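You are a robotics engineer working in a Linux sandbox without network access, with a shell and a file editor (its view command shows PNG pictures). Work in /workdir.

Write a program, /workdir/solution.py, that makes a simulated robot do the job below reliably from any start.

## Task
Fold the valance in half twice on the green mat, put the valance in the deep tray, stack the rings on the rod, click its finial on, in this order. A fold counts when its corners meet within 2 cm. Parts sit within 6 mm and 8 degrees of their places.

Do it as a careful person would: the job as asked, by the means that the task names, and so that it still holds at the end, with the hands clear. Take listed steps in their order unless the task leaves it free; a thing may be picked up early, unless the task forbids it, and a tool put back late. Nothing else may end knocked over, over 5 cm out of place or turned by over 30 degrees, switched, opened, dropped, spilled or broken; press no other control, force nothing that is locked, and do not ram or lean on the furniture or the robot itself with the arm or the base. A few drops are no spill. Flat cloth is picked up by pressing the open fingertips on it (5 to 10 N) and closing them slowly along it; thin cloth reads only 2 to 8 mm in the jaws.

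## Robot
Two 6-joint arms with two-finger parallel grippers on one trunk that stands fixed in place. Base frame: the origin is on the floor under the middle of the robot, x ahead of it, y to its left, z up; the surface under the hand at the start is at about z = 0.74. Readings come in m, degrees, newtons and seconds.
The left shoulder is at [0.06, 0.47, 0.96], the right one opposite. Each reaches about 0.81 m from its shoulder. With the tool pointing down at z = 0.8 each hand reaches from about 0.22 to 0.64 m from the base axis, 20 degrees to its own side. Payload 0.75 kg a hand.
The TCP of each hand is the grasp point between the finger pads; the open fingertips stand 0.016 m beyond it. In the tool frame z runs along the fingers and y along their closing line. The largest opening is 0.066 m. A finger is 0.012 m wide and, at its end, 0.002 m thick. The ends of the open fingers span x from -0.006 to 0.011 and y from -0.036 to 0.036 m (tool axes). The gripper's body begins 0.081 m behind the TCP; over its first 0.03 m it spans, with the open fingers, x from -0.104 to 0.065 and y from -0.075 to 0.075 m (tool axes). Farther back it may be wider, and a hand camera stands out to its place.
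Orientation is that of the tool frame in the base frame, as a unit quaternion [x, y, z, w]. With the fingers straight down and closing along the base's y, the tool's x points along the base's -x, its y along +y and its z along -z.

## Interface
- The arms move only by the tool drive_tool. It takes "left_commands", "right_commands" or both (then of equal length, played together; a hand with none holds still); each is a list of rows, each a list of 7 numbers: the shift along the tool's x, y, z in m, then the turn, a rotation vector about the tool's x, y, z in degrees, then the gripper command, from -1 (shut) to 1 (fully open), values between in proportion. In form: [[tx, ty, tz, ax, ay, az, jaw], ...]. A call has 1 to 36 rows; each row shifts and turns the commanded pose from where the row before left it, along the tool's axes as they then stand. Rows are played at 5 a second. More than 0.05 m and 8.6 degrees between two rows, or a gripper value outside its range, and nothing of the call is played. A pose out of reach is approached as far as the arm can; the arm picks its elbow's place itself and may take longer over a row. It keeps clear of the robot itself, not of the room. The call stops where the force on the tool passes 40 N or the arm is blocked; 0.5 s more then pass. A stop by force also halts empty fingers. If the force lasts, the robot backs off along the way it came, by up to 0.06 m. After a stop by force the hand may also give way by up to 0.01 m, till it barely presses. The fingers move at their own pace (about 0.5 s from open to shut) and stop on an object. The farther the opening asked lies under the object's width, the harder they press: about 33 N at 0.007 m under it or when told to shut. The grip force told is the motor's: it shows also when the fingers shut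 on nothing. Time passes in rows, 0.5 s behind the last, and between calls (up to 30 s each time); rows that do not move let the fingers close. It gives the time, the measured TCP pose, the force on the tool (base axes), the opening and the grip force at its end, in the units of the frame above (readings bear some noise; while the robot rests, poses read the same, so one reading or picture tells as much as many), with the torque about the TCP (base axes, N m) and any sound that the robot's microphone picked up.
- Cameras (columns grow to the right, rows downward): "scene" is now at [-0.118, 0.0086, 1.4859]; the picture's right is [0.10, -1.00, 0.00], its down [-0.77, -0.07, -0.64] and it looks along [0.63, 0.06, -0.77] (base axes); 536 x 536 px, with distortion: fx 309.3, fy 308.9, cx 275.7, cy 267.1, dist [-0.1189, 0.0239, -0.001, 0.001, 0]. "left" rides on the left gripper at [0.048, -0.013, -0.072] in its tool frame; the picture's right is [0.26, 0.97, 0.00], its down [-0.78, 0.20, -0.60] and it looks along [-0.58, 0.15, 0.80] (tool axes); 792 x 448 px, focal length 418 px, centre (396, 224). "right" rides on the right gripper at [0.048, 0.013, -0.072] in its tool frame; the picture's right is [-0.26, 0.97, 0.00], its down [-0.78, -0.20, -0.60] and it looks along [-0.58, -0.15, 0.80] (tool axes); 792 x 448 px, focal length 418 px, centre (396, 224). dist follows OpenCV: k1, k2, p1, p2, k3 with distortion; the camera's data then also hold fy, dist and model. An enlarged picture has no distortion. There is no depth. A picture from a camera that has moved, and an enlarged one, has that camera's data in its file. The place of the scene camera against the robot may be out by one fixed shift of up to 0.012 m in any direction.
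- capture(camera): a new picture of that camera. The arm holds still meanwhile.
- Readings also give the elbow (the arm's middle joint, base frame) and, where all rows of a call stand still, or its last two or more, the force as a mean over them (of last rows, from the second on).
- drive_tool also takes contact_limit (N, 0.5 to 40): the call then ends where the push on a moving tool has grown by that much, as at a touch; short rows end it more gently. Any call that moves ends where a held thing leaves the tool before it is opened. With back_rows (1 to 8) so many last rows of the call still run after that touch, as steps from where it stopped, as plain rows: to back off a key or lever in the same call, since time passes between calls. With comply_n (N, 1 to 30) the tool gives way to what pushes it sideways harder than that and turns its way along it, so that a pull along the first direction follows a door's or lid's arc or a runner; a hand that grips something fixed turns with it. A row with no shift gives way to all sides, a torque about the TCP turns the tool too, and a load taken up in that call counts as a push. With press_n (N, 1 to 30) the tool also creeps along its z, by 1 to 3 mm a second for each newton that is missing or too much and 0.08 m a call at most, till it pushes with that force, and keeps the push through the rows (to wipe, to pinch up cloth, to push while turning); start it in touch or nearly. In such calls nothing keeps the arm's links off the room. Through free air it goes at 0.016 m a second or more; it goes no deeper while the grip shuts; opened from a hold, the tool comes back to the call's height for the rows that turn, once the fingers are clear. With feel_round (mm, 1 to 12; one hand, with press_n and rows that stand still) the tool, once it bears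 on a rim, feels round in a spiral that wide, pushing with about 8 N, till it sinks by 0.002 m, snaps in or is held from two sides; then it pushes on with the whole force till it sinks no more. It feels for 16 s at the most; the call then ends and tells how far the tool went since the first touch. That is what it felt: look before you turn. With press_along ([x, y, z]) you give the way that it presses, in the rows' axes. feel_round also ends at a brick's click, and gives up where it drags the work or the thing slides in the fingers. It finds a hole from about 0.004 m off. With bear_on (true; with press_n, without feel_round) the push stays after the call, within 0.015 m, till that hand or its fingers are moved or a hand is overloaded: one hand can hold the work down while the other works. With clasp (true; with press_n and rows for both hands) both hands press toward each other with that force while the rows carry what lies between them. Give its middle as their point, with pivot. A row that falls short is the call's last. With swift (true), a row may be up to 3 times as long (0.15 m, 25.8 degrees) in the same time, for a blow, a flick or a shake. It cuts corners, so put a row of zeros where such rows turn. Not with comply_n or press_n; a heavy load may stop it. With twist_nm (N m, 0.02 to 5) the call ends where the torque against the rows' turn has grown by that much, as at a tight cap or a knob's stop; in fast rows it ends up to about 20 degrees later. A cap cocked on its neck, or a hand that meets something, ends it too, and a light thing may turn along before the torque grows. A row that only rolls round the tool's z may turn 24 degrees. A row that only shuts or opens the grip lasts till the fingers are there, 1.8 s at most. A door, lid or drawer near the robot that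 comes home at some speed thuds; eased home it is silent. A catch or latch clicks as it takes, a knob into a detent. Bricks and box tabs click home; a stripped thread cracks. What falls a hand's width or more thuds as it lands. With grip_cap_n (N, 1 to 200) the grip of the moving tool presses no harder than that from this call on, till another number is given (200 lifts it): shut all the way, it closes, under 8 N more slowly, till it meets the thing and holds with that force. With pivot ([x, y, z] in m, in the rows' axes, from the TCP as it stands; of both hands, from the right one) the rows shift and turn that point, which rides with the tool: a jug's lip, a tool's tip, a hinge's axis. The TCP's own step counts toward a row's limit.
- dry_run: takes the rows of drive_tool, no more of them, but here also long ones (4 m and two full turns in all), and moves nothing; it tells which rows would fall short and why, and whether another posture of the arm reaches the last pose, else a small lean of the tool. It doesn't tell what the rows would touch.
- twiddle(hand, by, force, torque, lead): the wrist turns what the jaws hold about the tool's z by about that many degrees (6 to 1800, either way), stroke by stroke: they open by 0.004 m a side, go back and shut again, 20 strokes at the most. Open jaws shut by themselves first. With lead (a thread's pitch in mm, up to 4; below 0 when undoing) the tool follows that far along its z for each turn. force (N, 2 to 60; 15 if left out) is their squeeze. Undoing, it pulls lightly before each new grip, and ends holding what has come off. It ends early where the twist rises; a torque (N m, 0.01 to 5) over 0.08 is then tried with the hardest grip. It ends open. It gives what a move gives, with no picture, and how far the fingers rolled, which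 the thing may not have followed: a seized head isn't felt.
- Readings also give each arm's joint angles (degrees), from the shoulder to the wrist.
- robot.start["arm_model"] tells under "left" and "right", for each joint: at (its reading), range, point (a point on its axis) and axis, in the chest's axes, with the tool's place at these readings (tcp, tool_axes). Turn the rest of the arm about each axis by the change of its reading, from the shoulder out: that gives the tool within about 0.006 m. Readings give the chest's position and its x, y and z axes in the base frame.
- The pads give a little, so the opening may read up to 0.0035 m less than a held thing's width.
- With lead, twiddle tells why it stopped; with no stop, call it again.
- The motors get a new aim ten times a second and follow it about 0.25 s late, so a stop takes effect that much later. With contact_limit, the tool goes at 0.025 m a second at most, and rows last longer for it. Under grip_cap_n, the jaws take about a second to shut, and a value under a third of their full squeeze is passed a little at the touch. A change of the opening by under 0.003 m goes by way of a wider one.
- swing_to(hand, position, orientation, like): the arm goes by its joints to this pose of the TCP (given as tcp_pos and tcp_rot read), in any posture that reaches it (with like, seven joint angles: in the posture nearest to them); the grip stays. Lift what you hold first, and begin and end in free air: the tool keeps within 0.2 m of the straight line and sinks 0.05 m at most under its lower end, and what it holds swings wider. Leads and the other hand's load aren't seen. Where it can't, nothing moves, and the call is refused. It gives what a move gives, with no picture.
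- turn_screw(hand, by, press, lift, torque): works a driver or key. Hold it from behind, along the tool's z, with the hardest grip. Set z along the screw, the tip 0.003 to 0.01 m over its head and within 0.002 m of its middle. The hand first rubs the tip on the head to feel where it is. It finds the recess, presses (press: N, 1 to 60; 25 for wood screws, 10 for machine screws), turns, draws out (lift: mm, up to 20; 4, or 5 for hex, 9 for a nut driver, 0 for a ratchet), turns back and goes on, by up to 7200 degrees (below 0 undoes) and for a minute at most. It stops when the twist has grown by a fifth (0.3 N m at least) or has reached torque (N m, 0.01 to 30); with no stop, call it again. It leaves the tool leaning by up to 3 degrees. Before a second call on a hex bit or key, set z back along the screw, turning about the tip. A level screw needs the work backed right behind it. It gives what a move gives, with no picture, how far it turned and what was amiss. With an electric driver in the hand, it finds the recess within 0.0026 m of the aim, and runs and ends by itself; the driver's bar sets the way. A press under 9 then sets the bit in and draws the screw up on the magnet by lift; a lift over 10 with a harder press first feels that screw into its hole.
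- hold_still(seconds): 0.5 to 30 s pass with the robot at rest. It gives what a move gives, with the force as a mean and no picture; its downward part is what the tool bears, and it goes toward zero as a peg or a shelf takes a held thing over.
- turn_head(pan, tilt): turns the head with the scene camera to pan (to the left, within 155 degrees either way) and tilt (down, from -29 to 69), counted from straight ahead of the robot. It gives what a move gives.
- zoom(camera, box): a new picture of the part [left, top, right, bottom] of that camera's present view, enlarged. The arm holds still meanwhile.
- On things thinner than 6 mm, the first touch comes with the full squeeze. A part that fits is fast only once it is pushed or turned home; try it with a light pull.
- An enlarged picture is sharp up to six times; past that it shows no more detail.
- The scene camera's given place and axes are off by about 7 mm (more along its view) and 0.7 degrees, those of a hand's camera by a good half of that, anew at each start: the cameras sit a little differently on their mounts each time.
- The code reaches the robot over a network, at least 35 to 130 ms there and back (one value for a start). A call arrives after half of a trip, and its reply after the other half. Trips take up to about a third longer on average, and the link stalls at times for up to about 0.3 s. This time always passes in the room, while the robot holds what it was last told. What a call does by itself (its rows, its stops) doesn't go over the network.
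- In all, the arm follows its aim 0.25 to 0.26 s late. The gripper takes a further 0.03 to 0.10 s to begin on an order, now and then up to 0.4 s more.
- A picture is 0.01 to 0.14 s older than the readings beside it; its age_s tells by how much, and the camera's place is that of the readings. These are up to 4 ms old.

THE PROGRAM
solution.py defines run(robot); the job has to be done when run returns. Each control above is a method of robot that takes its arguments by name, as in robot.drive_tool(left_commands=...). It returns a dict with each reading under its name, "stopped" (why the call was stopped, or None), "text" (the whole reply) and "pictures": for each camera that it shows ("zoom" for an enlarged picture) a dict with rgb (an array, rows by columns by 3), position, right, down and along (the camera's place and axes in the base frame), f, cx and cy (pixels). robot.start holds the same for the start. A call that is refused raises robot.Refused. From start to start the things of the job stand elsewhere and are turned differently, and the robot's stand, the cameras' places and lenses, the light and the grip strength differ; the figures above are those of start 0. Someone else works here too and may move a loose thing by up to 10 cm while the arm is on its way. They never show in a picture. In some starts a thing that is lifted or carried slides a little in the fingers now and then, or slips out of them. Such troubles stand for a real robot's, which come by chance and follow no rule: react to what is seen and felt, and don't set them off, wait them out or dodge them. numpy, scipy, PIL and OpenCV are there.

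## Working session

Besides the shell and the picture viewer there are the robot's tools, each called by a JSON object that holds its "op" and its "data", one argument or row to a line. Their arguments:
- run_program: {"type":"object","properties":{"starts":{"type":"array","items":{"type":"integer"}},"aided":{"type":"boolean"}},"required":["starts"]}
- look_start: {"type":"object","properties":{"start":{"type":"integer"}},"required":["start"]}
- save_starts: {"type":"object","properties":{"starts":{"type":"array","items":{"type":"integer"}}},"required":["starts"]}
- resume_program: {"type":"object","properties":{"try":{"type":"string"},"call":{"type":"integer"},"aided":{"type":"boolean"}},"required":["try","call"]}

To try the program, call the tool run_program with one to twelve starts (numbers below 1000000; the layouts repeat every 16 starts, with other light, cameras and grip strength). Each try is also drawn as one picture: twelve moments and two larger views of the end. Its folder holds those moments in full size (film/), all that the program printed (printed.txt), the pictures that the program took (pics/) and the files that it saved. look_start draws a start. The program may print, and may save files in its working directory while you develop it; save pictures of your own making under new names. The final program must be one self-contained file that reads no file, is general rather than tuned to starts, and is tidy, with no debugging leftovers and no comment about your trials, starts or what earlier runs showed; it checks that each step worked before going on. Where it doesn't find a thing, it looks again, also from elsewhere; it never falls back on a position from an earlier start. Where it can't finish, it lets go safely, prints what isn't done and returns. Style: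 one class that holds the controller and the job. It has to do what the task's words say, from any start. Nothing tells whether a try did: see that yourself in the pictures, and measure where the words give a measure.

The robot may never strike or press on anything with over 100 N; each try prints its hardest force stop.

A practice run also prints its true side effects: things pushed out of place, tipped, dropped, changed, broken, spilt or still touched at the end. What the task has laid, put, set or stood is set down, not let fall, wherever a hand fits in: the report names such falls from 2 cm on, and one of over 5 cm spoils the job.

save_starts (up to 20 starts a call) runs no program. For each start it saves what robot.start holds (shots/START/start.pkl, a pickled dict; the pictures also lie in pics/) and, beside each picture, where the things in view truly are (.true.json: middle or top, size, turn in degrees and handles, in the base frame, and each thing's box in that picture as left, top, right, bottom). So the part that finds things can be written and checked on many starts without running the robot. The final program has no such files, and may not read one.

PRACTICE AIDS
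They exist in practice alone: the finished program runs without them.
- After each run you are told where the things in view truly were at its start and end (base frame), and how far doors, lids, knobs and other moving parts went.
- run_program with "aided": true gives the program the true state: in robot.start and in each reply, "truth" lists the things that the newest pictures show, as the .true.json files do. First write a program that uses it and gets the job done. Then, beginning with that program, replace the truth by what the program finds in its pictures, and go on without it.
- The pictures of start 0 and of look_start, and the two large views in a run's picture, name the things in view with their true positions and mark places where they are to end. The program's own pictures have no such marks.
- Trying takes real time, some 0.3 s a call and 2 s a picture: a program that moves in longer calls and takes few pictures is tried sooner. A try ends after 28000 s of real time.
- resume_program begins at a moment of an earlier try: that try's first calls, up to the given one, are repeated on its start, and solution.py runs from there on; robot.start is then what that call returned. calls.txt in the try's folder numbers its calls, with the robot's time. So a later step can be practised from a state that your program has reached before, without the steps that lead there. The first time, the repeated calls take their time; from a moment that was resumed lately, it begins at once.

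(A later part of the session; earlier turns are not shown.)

View /workdir/v/t.png

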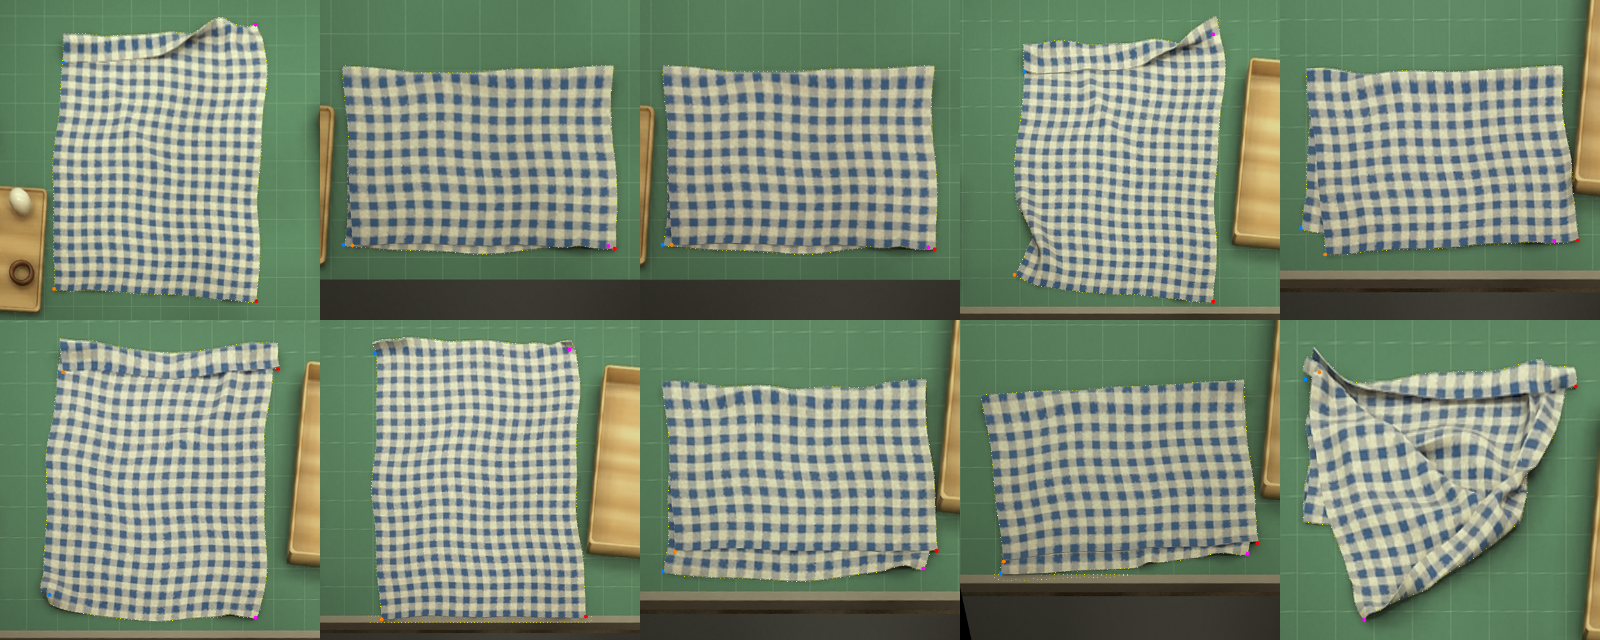

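```bash
cd /workdir; ls src v | head -80; wc -l src/*; cat src/00_head*
```

```text
src:
00_head.py
10_geom.py
20_cam.py
30_arm.py
40_move.py
50_look.py
53_locate.py
55_find.py
60_cloth.py
70_rings.py
80_job.py

v:
a.png
e70_build.py
final_a.py
final_b.py
final_c.py
l.png
m0.png
m1.png
m2.png
m3.png
src_070
src_109
src_b
src_c
t.png
t17.npy
t4.pkl
t5.pkl
variant.txt
z.png
   81 src/00_head.py
   55 src/10_geom.py
  117 src/20_cam.py
   91 src/30_arm.py
  145 src/40_move.py
   66 src/50_look.py
  117 src/53_locate.py
  148 src/55_find.py
  323 src/60_cloth.py
  299 src/70_rings.py
   37 src/80_job.py
 1479 total
"""Open out and fold a valance, lay it in the deep tray, stack the rings on the rod, click the finial on.

All places are kept in the frame of the cutting mat, whose printed grid serves to correct the
cameras and, through the hand cameras, the arms.  Poses are 4 x 4 matrices; a hand's pose is that
of the point between its fingertips.
"""
import contextlib

import cv2
import numpy as np
from scipy import ndimage
from scipy.optimize import least_squares
from scipy.spatial.transform import Rotation

HANDS = ("left", "right")
UP = np.array([0.0, 0.0, 1.0])
MAT_Z = 0.74
MAT_RGB = np.array([85.0, 122.0, 88.0], np.float32)   # pictures are balanced to give the mat this colour
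GRID = 0.05
MAX_GAP = 0.066
TIP = np.array([0.003, 0.0, 0.016])   # middle of the fingertips in the tool frame
PRESS = 0.002                         # how far below the surface the fingertips are sent, for 5 to 10 N
REACH = 0.578                         # shoulder to wrist, with the elbow still a little bent
WRIST_BEND = np.radians(119)
SIGHTS = ((0.34, 0.18, 0.19, 10, 0), (0.56, 0.17, 0.15, -25, 25), (0.56, 0.3, 0.16, -70, 0),   # x, y, height, yaw and lean
          (0.42, 0.4, 0.15, -110, 0), (0.3, 0.3, 0.15, -45, -12), (0.45, 0.25, 0.15, -20, 10),  # from which to see the grid
          (0.6, 0.35, 0.15, -30, 20), (0.36, 0.2, 0.15, -60, 0))

VALANCE = np.array([0.477, 0.347])
FOLDED = {1: np.array([0.24, 0.349]), 2: np.array([0.235, 0.167])}   # the top layer's size, by number of folds
TOUCH = {1: 0.0025, 2: 0.006}         # height of fingertips that draw along the top layer only
PLEAT = 0.0021, 0.0045                # what the jaws read on a single layer that is pleated well
MEET = 0.02                           # corners this close have met
WIDE = 0.0165                         # lower corners this far apart are drawn together
RUMPLED = 0.96                        # part of its length that a rumpled edge spans
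DEEP_TRAY = np.array([0.30, 0.24, 0.03])
RING_TRAY = np.array([0.21, 0.15, 0.009])
TRAY_FLOOR, TRAY_RIM = 0.005, 0.005
RING_RADIUS, RING_HEIGHT = 0.021, 0.0105
BASE_RADIUS, BASE_HEIGHT = 0.040, 0.0155
SHAFT_RADIUS, SHAFT_TOP, PEG_TOP = 0.0113, 0.078, 0.089
FINIAL = ((0.015, 0), (0.0167, 0.003), (0.017, 0.018), (0.0132, 0.027), (0.006, 0.031))   # radius and height
PARTS = {"ring": (RING_RADIUS, RING_HEIGHT / 2, 0.0008),   # radius, its height, and that of the fingertips
         "finial": (0.0165, 0.014, 0.0055)}
LIKE_ENOUGH = {"ring": 0.55, "finial": 0.5, "rod": 0.55, "deep tray": 0.8, "ring tray": 0.8}


class Failed(Exception):
    """A step could not be finished."""


class Slipped(Exception):
    """The cloth is not, or no longer, in both hands."""


class Job:
    def __init__(self, robot):
        self.robot = robot
        self.state = robot.start
        self.phase = None                                  # where the grid's lines lie
        self.scene_error = np.eye(4)
        self.gains = {}
        self.hangs = 0                                     # how often the valance has been hung out, which turns it over
        self.stacked = 0
        self.misses = []                                   # places where a part has been tried for
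        self.carried = None                                # the part in the left hand, and where it was taken
        self.tray_home = None                              # where the deep tray belongs, while it is drawn up
        self.shoulder, self.links = {}, {}
        for hand in HANDS:
            model = robot.start["arm_model"][hand]
            points = np.array([model["point"][i] for i in (1, 3, 5)] + [model["tcp"]])
            self.shoulder[hand] = points[0] + robot.start["chest position"]
            self.links[hand] = np.linalg.norm(np.diff(points, axis=0), axis=1)
        self.errors = {hand: np.zeros(19) for hand in HANDS}
        self.sightings = {hand: [] for hand in HANDS}
        self.tip_pixels = {}
        self.command = {hand: self.reading(hand) for hand in HANDS}
        self.goal = {hand: self.where(hand) for hand in HANDS}
        self.adrift = set(HANDS)                           # hands whose command isn't known exactly
        self.gap = {hand: MAX_GAP for hand in HANDS}
```

```bash
cd /workdir; cat src/60_cloth.py src/80_job.py
```

```text
    # ------------------------------------------------------------------ handling cloth

    def across(self, hand, point, closing, height):
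        """A pose at the point whose fingers close along this direction, leaning outward as needed."""
        ahead = self.left_of(closing)
        ahead = ahead * np.sign(ahead @ (point - self.shoulder[hand][:2]))
        pose = self.downward(self.at(point, height), self.yaw_of(ahead))
        return self.reachable(hand, pose, -pose[:3, 1])

    def has_cloth(self, hand):
        return self.state[hand + "_finger_gap"] > 0.0008

    def come_down(self, poses, gap):
        """Bring the open hands down on these poses from above."""
        self.travel({hand: self.reachable(hand, self.shifted(pose, 0.1 * UP)) for hand, pose in poses.items()}, gap)
        self.move({hand: self.reachable(hand, self.shifted(pose, 0.03 * UP)) for hand, pose in poses.items()}, grip_cap_n=200)
        self.move(poses, speed=0.05)

    def rise(self, hands, height=0.1):
        """Take the hands straight up, to this height at least."""
        lifts = {hand: max(MAT_Z + height - self.goal[hand][2, 3], 0) * UP for hand in hands}
        self.move({hand: self.reachable(hand, self.shifted(self.goal[hand], lift)) for hand, lift in lifts.items()}, speed=0.12)
        for hand in hands:
            self.anchor(hand)

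    def pinch(self, poses, gap=0.04, aside=(0, 0), tries=3):
        """Pleat up the cloth between the fingers at both hands' poses.

        A hand that gets none tries again, farther in, lower and aside.  So does the right one, which always
        takes a single layer, if that doesn't lie in it as one flat pleat.
        """
        middle = np.mean([pose[:3, 3] for pose in poses.values()], axis=0)
        for tries_left in reversed(range(tries)):
            self.come_down(poses, gap)
            if not self.grip(poses, 0.003, 6):
                self.grip(poses, 0.003, 2)
            self.grip(poses, 0.0, 3, grip_cap_n=8)
            self.st('pinched',poses)
            poor = tries_left and not PLEAT[0] < self.state["right_finger_gap"] < PLEAT[1]
            poses = {hand: self.shifted(pose, 0.002 * self.unit(middle - pose[:3, 3]) + (*aside, -0.001))
                     for hand, pose in poses.items() if not self.has_cloth(hand) or (poor and hand == "right")}
            if not poses:
                return
            self.grip(poses, gap, 2)
            self.rise(poses, 0.05)
        raise Slipped

    def scoop(self, holds, reach=0.032):
        """Slide one finger under a folded edge while the other comes over it; holds are (edge, way inward, yaw)."""
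        def pose(hand, gap):
            edge, inward, yaw = holds[hand]
            tilt = np.radians(16 if hand == "left" else 23)
            axes = self.turn(tilt * np.cross(np.r_[inward, 0], UP)) @ self.downward(UP, yaw)[:3, :3]
            closing = axes[:, 1] * np.sign(axes[:2, 1] @ inward)
            lower = self.at(edge + (reach - 0.002 - 0.09 * gap - gap * np.cos(tilt)) * inward, 0.002 * np.sin(tilt))
            lean = closing * np.sign(np.cross(lower - self.shoulder[hand], UP) @ closing)
            return self.reachable(hand, self.pose(lower + gap / 2 * closing, axes), lean)

        gaps = np.linspace(reach + 0.002, 0.006, 8)
        self.come_down({hand: pose(hand, gaps[0]) for hand in holds}, gaps[0])
        if not self.play({hand: [(pose(hand, gap), gap) for gap in gaps[1:]] for hand in holds}):
            self.play({hand: [(pose(hand, gaps[-1]), gaps[-1])] * 2 for hand in holds})
        self.grip(holds, 0.0, 3, grip_cap_n=12)
        self.st('scooped')
        if not all(map(self.has_cloth, holds)):
            raise Slipped

    def take_hold(self, stretch=0.0):
        """Note how the two hands hold the cloth, to carry it as on a bar.  Gives the bar's middle and direction."""
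        left, right = (self.goal[hand][:2, 3] for hand in HANDS)
        heading = self.yaw_of(left - right) - 90
        self.span = np.linalg.norm(left - right) + stretch
        self.hold = {hand: self.turn(-np.radians(heading) * UP) @ self.goal[hand][:3, :3] for hand in HANDS}
        return (left + right) / 2, heading

    def bar(self, heading, stations):
        """The hands' paths that take the bar, square to the heading, through (x, y, height) stations."""
        paths = {}
        for hand, side in zip(HANDS, (1, -1)):
            axes = self.turn(np.radians(heading) * UP) @ self.hold[hand]
            offset = side * self.span / 2 * self.left_of(self.heading(heading))
            paths[hand] = [self.reachable(hand, self.pose(self.at(offset + (x, y), height), axes)) for x, y, height in stations]
        return paths

    def carry(self, heading, stations, speed=0.12, rest=0):
        """Take the bar through these stations, as long as both hands have the cloth."""
        paths = self.bar(heading, stations)
        if all(map(self.has_cloth, HANDS)):
            self.move(paths, speed, rest=rest)
        if not all(self.has_cloth(hand) and self.apart(self.goal[hand], paths[hand][-1])[0] < 0.015 for hand in HANDS):
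            raise Slipped
        for hand in HANDS:
            self.anchor(hand)

    def lay(self, heading, start, path, gap, sweep, speed=0.1):
        """Hang the cloth, lay it down along a path of (distance from start, height), and sweep the open fingers out of it."""
        stations = [(*(start + distance * self.heading(heading)), height) for distance, height in path + sweep]
        self.carry(heading, stations[:1], rest=4)
        self.carry(heading, stations[1:len(path)], speed)
        self.grip(HANDS, gap, 2)
        self.move(self.bar(heading, stations[len(path):]), speed=0.1)
        self.park(*HANDS)

    # ------------------------------------------------------------------ the valance

    def see_tray(self):
        """The deep tray's middle and the direction of its long side."""
        for centre, size in (((0.43, -0.28), 0.6), ((0.5, -0.2), 1.1)):
            tray = self.find_tray(self.scene_view(self.at(centre, 0), size), "deep tray", np.array(centre))
            if tray is not None:
                return tray
        raise Failed("the deep tray is not to be seen")

    def choose_lane(self):
        """Where to fold: where both hands reach, left of the deep tray and beyond the mat's near edge."""
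        centre, yaw = self.see_tray()
        left = centre[1] + np.abs(self.heading(yaw)[::-1]) @ DEEP_TRAY[:2] / 2
        self.lane = max(0.035, left + VALANCE[1] / 2 + 0.015)
        rgb, places = self.top_view(self.scene_view(self.at((0.3, 0), 0), 0.5), (0.3, 0), 0.4, pixel=0.002)
        self.near = max(0.25, places[self.is_mat(rgb).mean(axis=1) > 0.3, 0, 0].min(initial=0.3) + 0.018)
        self.note('lane',self.lane,self.near)

    def open_out(self, outline):
        """Hang the valance by the ends of a short edge and lay it down flat."""
        flap = None if self.hangs else self.flap_holds(outline)
        holds = flap or self.edge_holds(outline, 0.01 if self.count_folds(outline) == 0 else 0.028)
        if np.linalg.norm(holds["left"][0] - holds["right"][0]) < 0.18:
            raise Failed("the valance lies in a heap")
        self.pinch({"left": self.across("left", *holds["left"], 0.002 if flap else -PRESS),
                    "right": self.across("right", *holds["right"], -PRESS)}, 0.036)
        self.rise(HANDS, 0.08)
        self.hold = {hand: self.downward(UP, yaw)[:3, :3] for hand, yaw in zip(HANDS, (-90, 90))}
        for heading, x, height, slack in ((-30 if flap else 0, 0.4, 0.25, 0.085), (0, 0.3, 0.48, 0.072)):
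            self.span = VALANCE[1] - slack
            self.carry(heading, [(x, self.lane, height)], 0.2)
        self.hangs += 1
        self.span = VALANCE[1] - 0.062
        path = [(-0.06, 0.5), (-0.04, 0.46), (0.055, 0.385), (0.275, 0.17), (0.385, 0.06), (0.42, 0.03)]
        self.lay(0, np.array([0.275, self.lane]), path, 0.024, [(0.425, 0.07), (0.33, 0.15)], 0.15)

    def fold_first(self, outline):
        """Lift the valance by the middles of its long edges, so that it hangs double, and lay it down so."""
        self.learn_corner(outline)
        corners = self.corners(outline)
        edges = {hand: self.along(outline, corners[index], way, VALANCE[0] / 2)
                 for hand, index, way in (("left", 3, -1), ("right", 0, 1))}
        self.pinch({hand: self.across(hand, point + 0.016 * inward, self.left_of(inward), -PRESS)
                    for hand, (point, inward) in edges.items()})
        middle, _ = self.take_hold(0.004)
        for back, height in ((0.015, 0.1), (0.065, 0.27)):
            self.carry(0, [(middle[0] - back, self.lane, height)], 0.15)
        path = [(-0.025, 0.255), (-0.015, 0.236), (0.05, 0.208), (0.122, 0.159), (0.2, 0.076), (0.235, 0.017), (0.245, 0.008)]
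        self.lay(0, np.array([self.near, self.lane]), path, 0.024, [(0.28, 0.02), (0.28, 0.1)], 0.12)

    def stroke(self, hand, point, closing, height, shift, gap=0.012):
        """Touch the cloth with the fingertips and draw it along."""
        pose = self.across(hand, point, closing, height)
        self.come_down({hand: pose}, gap)
        self.move({hand: self.shifted(pose, np.r_[shift, 0])}, speed=0.02, rest=1)
        self.rise(HANDS)
        self.park(*HANDS)

    def pin(self, outline):
        """Hold the double valance's lower layer down with the right hand, where it shows at the near edge."""
        point, inward = self.along(outline, self.corners(outline)[3], 1, 0.22)
        self.come_down({"right": self.downward(self.at(point + 0.004 * inward, 0.0005), self.yaw_of(self.left_of(inward)), 20)}, 0.001)
        self.st('pin',['right'])

    def dress(self, hand, outline, floor, folds):
        """Draw the upper corners toward the lowest by strokes.  Gives the outline and how far the corners lie apart.

        A light stroke moves the top layer alone; a firm one moves the layer whose left edge shows beside it.
        """
        touch, stalls, firm, before = TOUCH[folds], 0, 0, None
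        for strokes in range(10):
            outline = self.see_cloth((outline.min(axis=0) + outline.max(axis=0)) / 2, FOLDED[folds].max() + 0.16, floor + 0.003)
            origin, ways, top, nearest, leftmost = self.see_corners(outline, FOLDED[folds], floor + TOUCH[folds] + 0.002)
            loose = np.hypot(np.linalg.norm([nearest - top, leftmost - top], axis=1), (0.003 * folds, 0.0035 * folds)).max()
            spread, behind = np.linalg.norm(nearest - leftmost), leftmost[0] - nearest[0]
            apart = max(loose, spread)
            if folds == 2 and firm < 2 and strokes < 7 and spread > WIDE and behind > 0.008:
                self.note('firm', top * 1000, nearest * 1000, leftmost * 1000)
                self.stroke(hand, origin + (leftmost + (0.022, 0.005)) @ ways, ways[1], floor - 0.001,
                            (-min(behind + 0.001, 0.014), 0.003) @ ways, gap=0.001)
                firm, before = firm + 1, None
                continue
            if before is not None and before[0] - loose < 0.001:
                stalls += 1
                touch += 0.001 if np.linalg.norm(origin + top @ ways - before[1]) > 0.004 else -0.0015
            if folds == 1:
                excess = np.maximum(top - (0.011, 0.007), 0)
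                way, length = (0.6 * excess[1], 0) - excess, 1.3 * np.linalg.norm(excess) + 0.003
                done = np.linalg.norm(excess) < 0.0015 or (stalls > 1 and apart < 0.017)
            else:
                way = (nearest + leftmost) / 2 + (0.002, 0) - top
                length = min(loose - 0.009, np.linalg.norm(way))
                done = loose < 0.015 + 0.0004 * (strokes - firm) or length < 0.004
            self.note('top', folds, top * 1000, nearest * 1000, leftmost * 1000, np.array([loose, np.linalg.norm(nearest - leftmost), touch]) * 1000, False, stalls)
            if done or strokes - firm == 7:
                return outline, apart
            before = loose, origin + top @ ways
            if folds == 1:
                self.pin(outline)
            self.stroke(hand, origin + (top + (0.027, 0.021)) @ ways, ways[1], floor + touch,
                        np.clip(length, 0.006, 0.014) * self.unit(way) @ ways)

    def fold_second(self, outline):
        """Lift the double valance by the middles of its crease and of its lower layer's free edge, and lay it to the left."""
        near, inward, far = self.middles(outline)
        bare, ahead = self.bare_strip(near, inward), self.unit(far - near)
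        self.note('bare', bare)
        near = near + 0.004 * self.left_of(inward) + (bare - 0.0135) / 2 * inward
        far = far - 0.002 * self.left_of(ahead) - 0.024 * ahead                        # clear of the crease's bulge
        self.pinch({"right": self.downward(self.at(near, -0.003), self.yaw_of(-inward)),
                    "left": self.across("left", far, self.left_of(ahead), -PRESS)},
                   aside=-0.003 * self.left_of(inward), tries=2)
        middle, heading = self.take_hold(0.002)
        self.carry(heading, [(*middle, 0.08)])
        self.carry(-90, [(*middle, 0.2)])
        self.hold["right"] = self.turn((0, np.radians(28), 0)) @ self.hold["right"]   # trailing fingers keep the halves level
        path = [(-0.025, 0.188), (-0.005, 0.17), (0.048, 0.15), (0.102, 0.115), (0.16, 0.055), (0.184, 0.012)]
        self.lay(-90, np.array([middle[0], self.lane + 0.17]), path, 0.028, [(0.214, 0.025), (0.214, 0.1)])

    def fold_valance(self):
        """Take the valance on from whatever state it is seen in, till it lies folded twice.

        A poor first fold is hung out again; twice over, since the cloth's bias wants the same face up.
        """
        for _ in range(14):
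            outline = self.see_cloth((0.5, self.lane), 0.7)
            folds = self.count_folds(outline)
            self.checkpoint(f'folds{folds}')
            if folds:
                outline, apart = self.dress("left", outline, 0, folds)
                self.checkpoint(f'dressed{folds}')
                if folds == 2:
                    return
                if apart > MEET or self.bare_strip(*self.middles(outline)[:2]) < 0.008:
                    folds = None
            elif self.hangs and self.hangs % 2 == 0:
                folds = None
            try:
                {None: self.open_out, 0: self.fold_first, 1: self.fold_second}[folds](outline)
            except Slipped:
                self.note('SLIP')
                self.let_go()
        raise Failed("the valance would not lie folded")

    def slide_tray(self, place, yaw):
        """Slide the deep tray there by its left wall.  Gives its middle and direction before and after."""
        def wall(middle, direction, height):
            point = middle + (DEEP_TRAY[1] - TRAY_RIM) / 2 * self.left_of(self.heading(direction))
            return self.downward(self.at(point, height), direction, 10)

        tray, first = self.see_tray(), None
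        for _ in range(4):
            self.travel({"right": self.reachable("right", wall(*tray, 0.1))}, 0.02)
            held = self.move({"right": [wall(*tray, height) for height in (0.05, 0.019)]}, speed=0.08)
            if held:
                self.grip(["right"], 0.0, 3, grip_cap_n=200)
                held = abs(self.state["right_finger_gap"] - TRAY_RIM) < 0.0025
            self.st('wall',['right'])
            if held:
                self.move({"right": wall(place, yaw, 0.019)}, speed=0.1, rest=2)
            self.grip(["right"], 0.018, 2)
            self.rise(["right"])
            self.park("right")
            taken, tray = tray, self.see_tray()
            if held and first is None:
                first = taken[0] + tray[0] - place, taken[1]
            self.note('tray',taken[0]*1000,taken[1],tray[0]*1000,tray[1])
            if first is not None and np.linalg.norm(tray[0] - place) < 0.012 and abs(tray[1] - yaw) < 4:
                return first, tray
        raise Failed("the deep tray could not be slid")

    def drag_in(self, outline, tray):
        """Take the folded valance by its crease and drag it low over the tray's wall, which keeps the layers together."""
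        (x, y), yaw = tray
        corners = self.corners(outline)
        inward = self.left_of(self.unit(corners[1] - corners[0]))
        length = np.linalg.norm(corners[1] - corners[0])
        self.scoop({hand: (self.along(outline, corners[0], 1, distance)[0], inward, self.yaw_of(way * self.left_of(inward)))
                    for hand, distance, way in (("left", 0.032, 1), ("right", length - 0.026, -1))})
        middle, heading = self.take_hold()
        self.hold = {hand: self.downward(UP, own)[:3, :3] for hand, own in zip(HANDS, (90, -90))}
        self.carry(heading, [(*middle, 0.045)], 0.08)
        path = (0.12, 0.055), (0.06, 0.055), (0.0, 0.05), (-0.045, 0.035), (-0.068, 0.019)
        self.carry(87 + yaw, [(x + 0.008, y + side, height) for side, height in path], 0.08)
        self.grip(HANDS, 0.024)
        self.move(self.bar(87 + yaw, [(x + 0.008, y - 0.076, height) for height in (0.04, 0.1)]), speed=0.1)
        self.park(*HANDS)

    def lies_in(self, outline, tray):
        offsets = (outline - tray[0]) @ self.turn(np.radians(tray[1]) * UP)[:2, :2]
        return (np.abs(offsets) < DEEP_TRAY[:2] / 2).all()

    def put_in_tray(self):
        """Draw the tray up to the folded valance, put that in, and slide the tray back."""
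        outline = self.see_cloth((0.4, self.lane + 0.08), 0.5)
        corners = self.corners(outline)
        self.tray_home, tray = self.slide_tray((corners[0] + corners[1]) / 2 + (0.01, -0.039 - DEEP_TRAY[1] / 2), 0)
        for _ in range(3):
            try:
                self.drag_in(outline, tray)
            except Slipped:
                self.note('SLIP')
                self.let_go()
            self.checkpoint('dragged')
            outline = self.see_cloth(tray[0], 0.4, TRAY_FLOOR + 0.003)
            if self.lies_in(outline, tray) or self.count_folds(outline) != 2:
                break
        if not self.lies_in(outline, tray) or self.count_folds(outline) != 2:
            raise Failed("the valance does not lie folded in the tray")
        apart = self.dress("right", outline, TRAY_FLOOR, 2)[1]
        self.return_tray()
        if apart > MEET:
            print(f"Perhaps not done: the corners of the valance seem to lie {100 * apart:.1f} cm apart.")

    def return_tray(self):
        home, self.tray_home = self.tray_home, None
        if home is not None:
            self.slide_tray(*home)

    # ------------------------------------------------------------------ the job

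    def let_go(self):
        """Set down what the hands hold, open them and take them clear."""
        if self.carried is not None:
            self.put_back()
        lowered = {}
        for hand in HANDS:
            x, y, height = self.goal[hand][:3, 3] - MAT_Z * UP
            if self.gap[hand] == 0 and self.has_cloth(hand) and height > 0.06:
                pose = self.pose(self.at((min(x + height, 0.6), y), 0.04), self.goal[hand][:3, :3])
                lowered[hand] = self.reachable(hand, pose)
        if lowered:
            self.move(lowered, speed=0.12)
        self.grip([hand for hand in HANDS if self.gap[hand] < 0.028] or HANDS, 0.028, 2)
        self.rise(HANDS, 0.15)
        self.park(*HANDS)

    def run(self):
        steps = [("fold the valance twice", (self.calibrate, self.choose_lane, self.fold_valance)),
                 ("put the valance in the deep tray", (self.put_in_tray,)),
                 ("stack the rings on the rod", (self.stack_rings,)),
                 ("click the finial on", (self.click_finial,))]
        try:
            while steps:
                for action in steps[0][1]:
                    action()
                    self.checkpoint(action.__name__)
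                steps.pop(0)
            self.note('DONE')
        except (Failed, self.robot.Refused) as error:
            print(f"Not done: {', '.join(name for name, _ in steps)} ({error}).")
            self.note('FAILED',error)
            for tidy_up in (self.let_go, self.return_tray):
                with contextlib.suppress(Failed, self.robot.Refused):
                    tidy_up()
```

```bash
cd /workdir; cat src/55_find.py src/40_move.py; cat mk.sh; cat full.py cloth.py cloth3.py; cat gaps.py
```

```text
    # ------------------------------------------------------------------ finding the valance

    @staticmethod
    def disc(radius):
        return cv2.getStructuringElement(cv2.MORPH_ELLIPSE, (2 * int(radius) + 1,) * 2)

    def cloth_mask(self, rgb):
        """The valance in a top view: blue checks and the pale ones next to them."""
        red, green, blue = np.exp(self.colours(rgb))
        checks = ndimage.binary_opening((blue > 1.22 * red) & (blue > 1.22 * green), iterations=2)
        mask = (green ** 2 < 0.8 * red * blue) & (blue > 0.68 * red) & ((blue > 0.7) | (blue > 1.3 * red))
        mask &= ndimage.distance_transform_edt(~checks) < 24
        labels, count = ndimage.label(ndimage.binary_opening(ndimage.binary_fill_holes(mask)))
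        if not count or checks.sum() < 300:
            return None
        return labels == 1 + np.argmax(ndimage.sum(checks, labels, np.arange(count) + 1))

    def see_cloth(self, centre, size, height=0.003):
        """The valance's outline, counterclockwise; if it isn't wholly within size of centre, look wider."""
        for centre, size in ((centre, size), ((0.5, 0.0), 1.1)):
            view = self.scene_view(self.at(centre, 0), size)
            rgb, places = self.top_view(view, centre, size, height)
            mask = self.cloth_mask(rgb)
            if mask is not None and not (mask[[0, -1]].any() or mask[:, [0, -1]].any()):
                break
        if mask is None:
            raise Failed("the valance is not in view")
        self.cloth_view = view
        contour = max(cv2.findContours(mask.astype(np.uint8), cv2.RETR_EXTERNAL, cv2.CHAIN_APPROX_NONE)[0], key=len)
        return places[contour[:, 0, 1], contour[:, 0, 0]]

    def extreme(self, outline, direction):
        """The tip of an outline in this direction."""
        score = outline @ self.unit(direction)
        return outline[score > score.max() - 0.0015].mean(axis=0) + 0.001 * self.unit(direction)

    def corners(self, outline):
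        """Near right, far right, far left and near left corner of an outline that is roughly a rectangle."""
        ahead = self.heading((cv2.minAreaRect(np.float32(outline))[2] + 45) % 90 - 45)
        return np.array([self.extreme(outline, x * ahead + y * self.left_of(ahead))
                         for x, y in ((-1, -1), (1, -1), (1, 1), (-1, 1))])

    def count_folds(self, outline):
        """How often the valance is folded, by the sides and the area of its outline; None if it lies in disorder."""
        corners = self.corners(outline)
        sides = np.linalg.norm(np.roll(corners, -1, axis=0) - corners, axis=1)
        for folds, (size, slack) in enumerate(((VALANCE, 0.075), (FOLDED[1] + 0.005, 0.025), (FOLDED[2] + 0.006, 0.04))):
            if np.abs(sides - np.tile(size, 2)).max() < slack and cv2.contourArea(np.float32(outline)) > 0.85 * size.prod():
                return folds
        return None

    def along(self, outline, corner, way, distance):
        """The point at this distance from a corner along the outline, counterclockwise or not, and the way inward there."""
        line = np.roll(outline, -np.linalg.norm(outline - corner, axis=1).argmin(), axis=0)
        line = np.roll(line[::-1], 1, axis=0) if way < 0 else line
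        line = ndimage.gaussian_filter1d(line[:len(line) // 2], 8, axis=0, mode="nearest")
        line[0] = corner
        lengths = np.r_[0, np.cumsum(np.linalg.norm(np.diff(line, axis=0), axis=1))]
        before, point, after = np.transpose([np.interp(distance + np.array([-0.03, 0, 0.03]), lengths, part) for part in line.T])
        return point, way * self.left_of(self.unit(after - before))

    def middles(self, outline):
        """The middle of the near edge, the way inward there, and the middle of the far edge."""
        corners = self.corners(outline)
        (near, inward), (far, _) = (self.along(outline, corners[start], 1, np.linalg.norm(corners[start] - corners[end]) / 2)
                                    for start, end in ((3, 0), (1, 2)))
        return near, inward, far

    def flap_holds(self, outline):
        """Where to pinch both ends of a short edge whose one corner is folded over, as (point, closing direction), or None."""
        hull = cv2.convexHull(np.float32(outline))[:, 0].astype(float)
        spans = np.linalg.norm(hull[:, None] - hull, axis=2)
        free, opposite = sorted(hull[list(np.unravel_index(spans.argmax(), spans.shape))], key=lambda end: end[1])
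        beside = self.left_of(opposite - free)
        crease_end, other_crease = self.extreme(outline, -beside), self.extreme(outline, beside)
        crease_start = self.extreme(outline, self.left_of(free - crease_end))
        short, long = RUMPLED * VALANCE[::-1] - np.linalg.norm([crease_start - free, crease_end - opposite], axis=1)
        crease = np.linalg.norm(crease_end - crease_start)
        if min(short, long) < 0.08 or abs(np.hypot(short, long) - crease) > 0.04:
            return None
        way, foot = self.unit(crease_end - crease_start), (crease ** 2 + short ** 2 - long ** 2) / (2 * crease)
        tip = crease_start + foot * way + np.sqrt(short ** 2 - foot ** 2) * self.left_of(way)
        holds = {}
        for hand, corner, ends, (inset, margin) in (("left", tip, (crease_end, crease_start), (0.032, 0.023)),
                                                    ("right", free, (other_crease, crease_start), (0.024, 0.028))):
            lengthwise, crosswise = (self.unit(end - corner) for end in ends)
            holds[hand] = (corner + inset * lengthwise + margin * crosswise, lengthwise)
        return holds

    def edge_holds(self, outline, inset):
        """Where to pinch the two corners that lie nearest to the robot, as (point, closing direction)."""
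        outline = outline[outline[:, 1] < self.corners(outline)[0, 1] + VALANCE[1] + 0.005]   # less a lower layer that shows on the left
        corners, holds = self.corners(outline), {}
        for hand, index, way in (("left", 3, -1), ("right", 0, 1)):
            lengthwise, crosswise = (self.unit(self.along(outline, corners[index], own, 0.06)[0] - corners[index])
                                     for own in (way, -way))
            holds[hand] = (corners[index] + inset * lengthwise + 0.026 * crosswise, lengthwise)
        return holds

    def checks(self, corner, yaw, low, high, height):
        """The cloth's checks as last seen, from low to high millimetres inside the near left corner."""
        ahead, steps = self.heading(yaw), np.arange(low, high) / 1000
        places = corner + steps[:, None, None] * ahead - steps[:, None] * self.left_of(ahead)
        pixels = np.float32(self.project(self.cloth_view, np.dstack([places, np.full(places.shape[:2], MAT_Z + height)])))
        red, _, blue = self.colours(cv2.remap(self.cloth_view["rgb"], pixels[..., 0], pixels[..., 1], cv2.INTER_LINEAR))
        return blue - red

    def learn_corner(self, outline):
        """Note how the checks lie at the flat valance's near left corner, which stays on top in both folds."""
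        corners = self.corners(outline)
        self.corner_checks = self.checks(corners[3], self.yaw_of(corners[2] - corners[3]), 3, 45, 0.002)

    def bare_strip(self, edge, ahead):
        """How far the top layer's near edge lies behind this point of the outline, by its checks."""
        scores = cv2.matchTemplate(self.checks(edge + 0.035 * self.left_of(ahead), self.yaw_of(ahead), 1, 66, 0.004),
                                   self.corner_checks, cv2.TM_CCOEFF_NORMED)
        return (cv2.minMaxLoc(scores)[3][1] - 2) / 1000

    def see_corners(self, outline, size, height):
        """The folded valance's corners at its near left, as steps inward from the near and the left edge.

        The top layer's is found by its checks, and by its size one repeat of them is told from the next; those that lie
        farthest out show in the outline.  Gives where the steps begin, their two ways, and the top, nearest and leftmost corner.
        """
        corners = self.corners(outline)
        yaw = self.yaw_of(corners[2] - corners[3])
        ways = np.array([self.heading(yaw), self.heading(yaw - 90)])
        origin = (outline[np.linalg.norm(outline - corners[3], axis=1) < 0.022] @ ways.T).min(axis=0) @ ways
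        expected = (np.diag(ways @ corners[[2, 0]].T) - size) @ ways
        steps, matches = np.stack(np.mgrid[-3:28, -3:28], axis=-1).reshape(-1, 2) / 1000, []
        for own in yaw + np.arange(-12, 13, 3):
            scores = cv2.matchTemplate(self.checks(origin, own, 0, 72, height), self.corner_checks, cv2.TM_CCOEFF_NORMED).ravel()
            places = origin + steps @ np.array([self.heading(own), self.heading(own - 90)])
            ranks = scores - 3 * np.linalg.norm(places - expected, axis=1)
            matches.append((ranks.max(), places[ranks.argmax()]))
        top = ways @ (max(matches, key=lambda match: match[0])[1] - origin) - 0.001
        edge = (outline - origin) @ ways.T
        nearest, leftmost = self.edge_end(edge), self.edge_end(edge[:, ::-1])[::-1]
        return origin, ways, top, nearest + (0.001, -0.002), leftmost - 0.001

    @staticmethod
    def edge_end(points):
        """Where the edge ends that runs down the second axis toward the origin."""
        points = points[(points[:, 0] < 0.025) & (points[:, 1] < 0.06)]
        edge = points[points[:, 1] > 0.028]
        slant = np.clip(np.polyfit(edge[:, 1], edge[:, 0], 1)[0], -0.2, 0.2) if len(edge) > 10 else 0
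        return points[np.argmin(points @ (1, 0.2 - slant))]
    # ------------------------------------------------------------------ moving

    def joint_change(self, joints, start, end):
        """The small turns of the joints that take the tool from start to end."""
        columns = [np.r_[np.cross(axis, start[:3, 3] - point), axis] for axis, point in joints]
        motion = np.r_[end[:3, 3] - start[:3, 3], self.turn_of(end[:3, :3] @ start[:3, :3].T)]
        return np.linalg.lstsq(np.transpose(columns), motion, rcond=3e-3)[0]

    @staticmethod
    def slack(joints):
        """How far each joint rests from its command after turning forward, and after turning back."""
        weight = joints[5][1] + 0.1 * joints[5][0]
        arm, forearm = (np.linalg.norm((weight - joints[index][1])[:2]) for index in (1, 2))
        sag = [0, min(2.8 * arm - 0.24, 1.2), np.clip(7.7 * forearm - 1.5, 0.4, 1.4), 0, 0, 0.05]
        friction = [np.interp(arm, (0.35, 0.6), (0.35, 0.15)), min(0.1 + 1.3 * arm, 0.78), 0.5, 0.2, 0.18, 0.35]
        return np.radians(np.subtract(sag, friction)), np.radians(np.add(sag, friction))

    def commands(self, hand, poses, insist):
        """Commands that lead the poses by as much as the joints will stay behind."""
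        last, command, commands = self.reading(hand), self.command[hand], []
        lag = self.joint_change(self.joints(hand, last), command, last)
        for pose in poses:
            if pose is not None:
                wanted = self.command_for(hand, pose)
                joints = self.joints(hand, wanted)
                low, high = self.slack(joints)
                if insist:
                    low, high = np.minimum(low, lag), np.maximum(high, lag)
                lag = np.clip(lag - 8 * self.joint_change(joints, last, wanted), low, high)
                led = self.arm_error(joints, np.r_[-lag, np.zeros(13)]) @ wanted
                length, angle = self.apart(command, led)
                last, command = wanted, self.between(command, led, 1 / max(1, length / 0.049, angle / 8.4))
            commands.append(command)
        return commands

    def row(self, start, end, gap):
        shift = start[:3, :3].T @ (end[:3, 3] - start[:3, 3])
        turn = np.degrees(self.turn_of(start[:3, :3].T @ end[:3, :3]))
        return [float(value) for value in (*shift, *turn, np.clip(2 * gap / MAX_GAP - 1, -1, 1))]

    def play(self, steps, insist=False, **options):
        """Play one call of (pose, gap) steps for each hand named; no pose holds still.  True if it ran to its end."""
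        rows, ends = {}, {}
        for hand, own in steps.items():
            poses, gaps = zip(*own)
            commands = [self.command[hand]] + self.commands(hand, poses, insist)
            rows[hand + "_commands"] = [self.row(*step) for step in zip(commands, commands[1:], gaps)]
            ends[hand] = commands[-1]
        self.state = self.robot.drive_tool(**rows, **options)
        whole = not self.state["stopped"] and "out of reach" not in self.state["text"]
        for hand, own in steps.items():
            self.gap[hand] = own[-1][1]
            if whole:
                self.command[hand] = ends[hand]
                self.goal[hand] = ([self.goal[hand]] + [pose for pose, _ in own if pose is not None])[-1]
            else:
                self.command[hand], self.goal[hand] = self.reading(hand), self.where(hand)
                self.adrift.add(hand)
        return whole

    def move(self, paths, speed=0.2, gap=None, rest=0, **options):
        """Take the hands together through their lists of poses, the jaws going to gap on the way."""
        poses = {hand: [self.goal[hand]] + (path if isinstance(path, list) else [path]) for hand, path in paths.items()}
        steps = {hand: [] for hand in paths}
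        for leg in range(len(next(iter(poses.values()))) - 1):
            length, angle = np.max([self.apart(*own[leg:leg + 2]) for own in poses.values()], axis=0)
            count = int(np.ceil(max(1, angle / 7.5, 5 * length / speed) - 1e-3))
            for hand, own in poses.items():
                steps[hand] += [(self.between(own[leg], own[leg + 1], (index + 1) / count),
                                 self.gap[hand] if gap is None else gap) for index in range(count)]
        steps = {hand: own + own[-1:] * rest for hand, own in steps.items()}
        for first in range(0, len(next(iter(steps.values()))), 36):
            if not self.play({hand: own[first:first + 36] for hand, own in steps.items()}, **options):
                return False
        return True

    def settle(self, hands, within=0.001, tries=3):
        """Take out what the joints' friction has left between the hands and their goals."""
        for _ in range(tries):
            off = [hand for hand in hands if self.apart(self.where(hand), self.goal[hand])[0] > within]
            if not off:
                break
            self.play({hand: [(self.goal[hand], self.gap[hand])] for hand in off}, insist=True)

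    def grip(self, hands, gap, rows=1, **options):
        """Bring the jaws to this gap, evenly over so many rows."""
        return self.play({hand: [(None, own) for own in np.linspace(self.gap[hand], gap, rows + 1)[1:]]
                          for hand in hands}, **options)

    def anchor(self, hand):
        """After a stop the robot's command isn't known exactly; in free air, set it anew."""
        if hand not in self.adrift:
            return
        command = self.command_for(hand, self.goal[hand])
        with contextlib.suppress(self.robot.Refused):
            self.state = self.robot.swing_to(hand=hand, position=command[:3, 3].tolist(),
                                             orientation=Rotation.from_matrix(command[:3, :3]).as_quat().tolist(),
                                             like=list(map(float, self.state[hand + "_joint angles"])))
            self.command[hand] = command
            self.adrift.remove(hand)

    def can_reach(self, hand, poses):
        commands = [self.command[hand]] + [self.command_for(hand, pose) for pose in poses]
        rows = [self.row(*step, self.gap[hand]) for step in zip(commands, commands[1:])]
        return "every row is in reach" in self.robot.dry_run(**{hand + "_commands": rows})


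    def bearing(self, hand, place):
        return self.yaw_of(place[:2] - self.shoulder[hand][:2])

    def wrist_span(self, hand, pose):
        return np.linalg.norm(pose[:3, 3] - (self.links[hand][2] + TIP[2]) * pose[:3, 2] - self.shoulder[hand])

    def reachable(self, hand, pose, axis=None):
        """The pose, leaning about a level axis by as much as the arm needs to reach it; near the trunk, only sideways."""
        if axis is None:
            outward = (pose[:3, 3] - self.shoulder[hand]) * (np.clip(10 * pose[0, 3] - 3, 0, 1), 1, 0)
            axis = self.unit(np.cross(outward, UP))
        for lean in np.radians(np.arange(0, 65, 1)):
            leaning = self.pose(pose[:3, 3], self.turn(lean * axis) @ pose[:3, :3])
            forearm = self.joints(hand, leaning @ self.pose(-TIP))[3][0]
            if self.wrist_span(hand, leaning) <= REACH and forearm @ leaning[:3, 2] > np.cos(WRIST_BEND):
                break
        return leaning

    def travel(self, poses, gap=None):
        """Go through free air to these poses, turning each wrist the way round that its range allows."""
        paths = {}
        for hand, pose in poses.items():
            ends = self.goal[hand], pose
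            twists = [(self.yaw_of(-end[:, 0]) - self.bearing(hand, end[:3, 3]) + 180) % 360 - 180 for end in ends]
            middle = self.between(*ends, 0.5)
            if abs(twists[1] - twists[0]) > 60:
                middle = self.downward(middle[:3, 3], self.bearing(hand, middle[:3, 3]) + np.mean(twists))
            paths[hand] = [self.reachable(hand, middle), pose]
        self.move(paths, speed=0.25, gap=gap)
        for hand in poses:
            self.anchor(hand)

    def rest_pose(self, hand):
        side = 1 if hand == "left" else -1
        return self.downward(self.at((0.24, 0.44 * side), 0.3), -15 * side)

    def park(self, *hands):
        self.travel({hand: self.rest_pose(hand) for hand in hands})
#!/bin/bash
# mk.sh exp.py : development build
cd /workdir; cat src/[0-8]*.py dev.py $1 > solution.py; python3 -m py_compile solution.py
def run(robot):
    Dev(Spy(robot)).run()
class T(Dev):
    def stack_rings(self): pass
    def click_finial(self): pass
def run(robot):
    T(Spy(robot)).run()
class T(Dev):
    def stack_rings(self): pass
    def click_finial(self): pass
    def put_in_tray(self): pass
def run(robot):
    TOUCH[1]=variant(0.0015,0.0005)
    T(Spy(robot)).run()
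import sys,ast,itertools,numpy as np
for l in sys.stdin:
    if not l.strip(): continue
    n,c=l.split(' ',1); c=np.array(ast.literal_eval(c))*1000
    g={a+b:np.linalg.norm(c[i]-c[j]) for (i,a),(j,b) in itertools.combinations(enumerate('ABCD'),2)}
    k=max(g,key=g.get); print(n,k,round(g[k],1),end=' | ')
```

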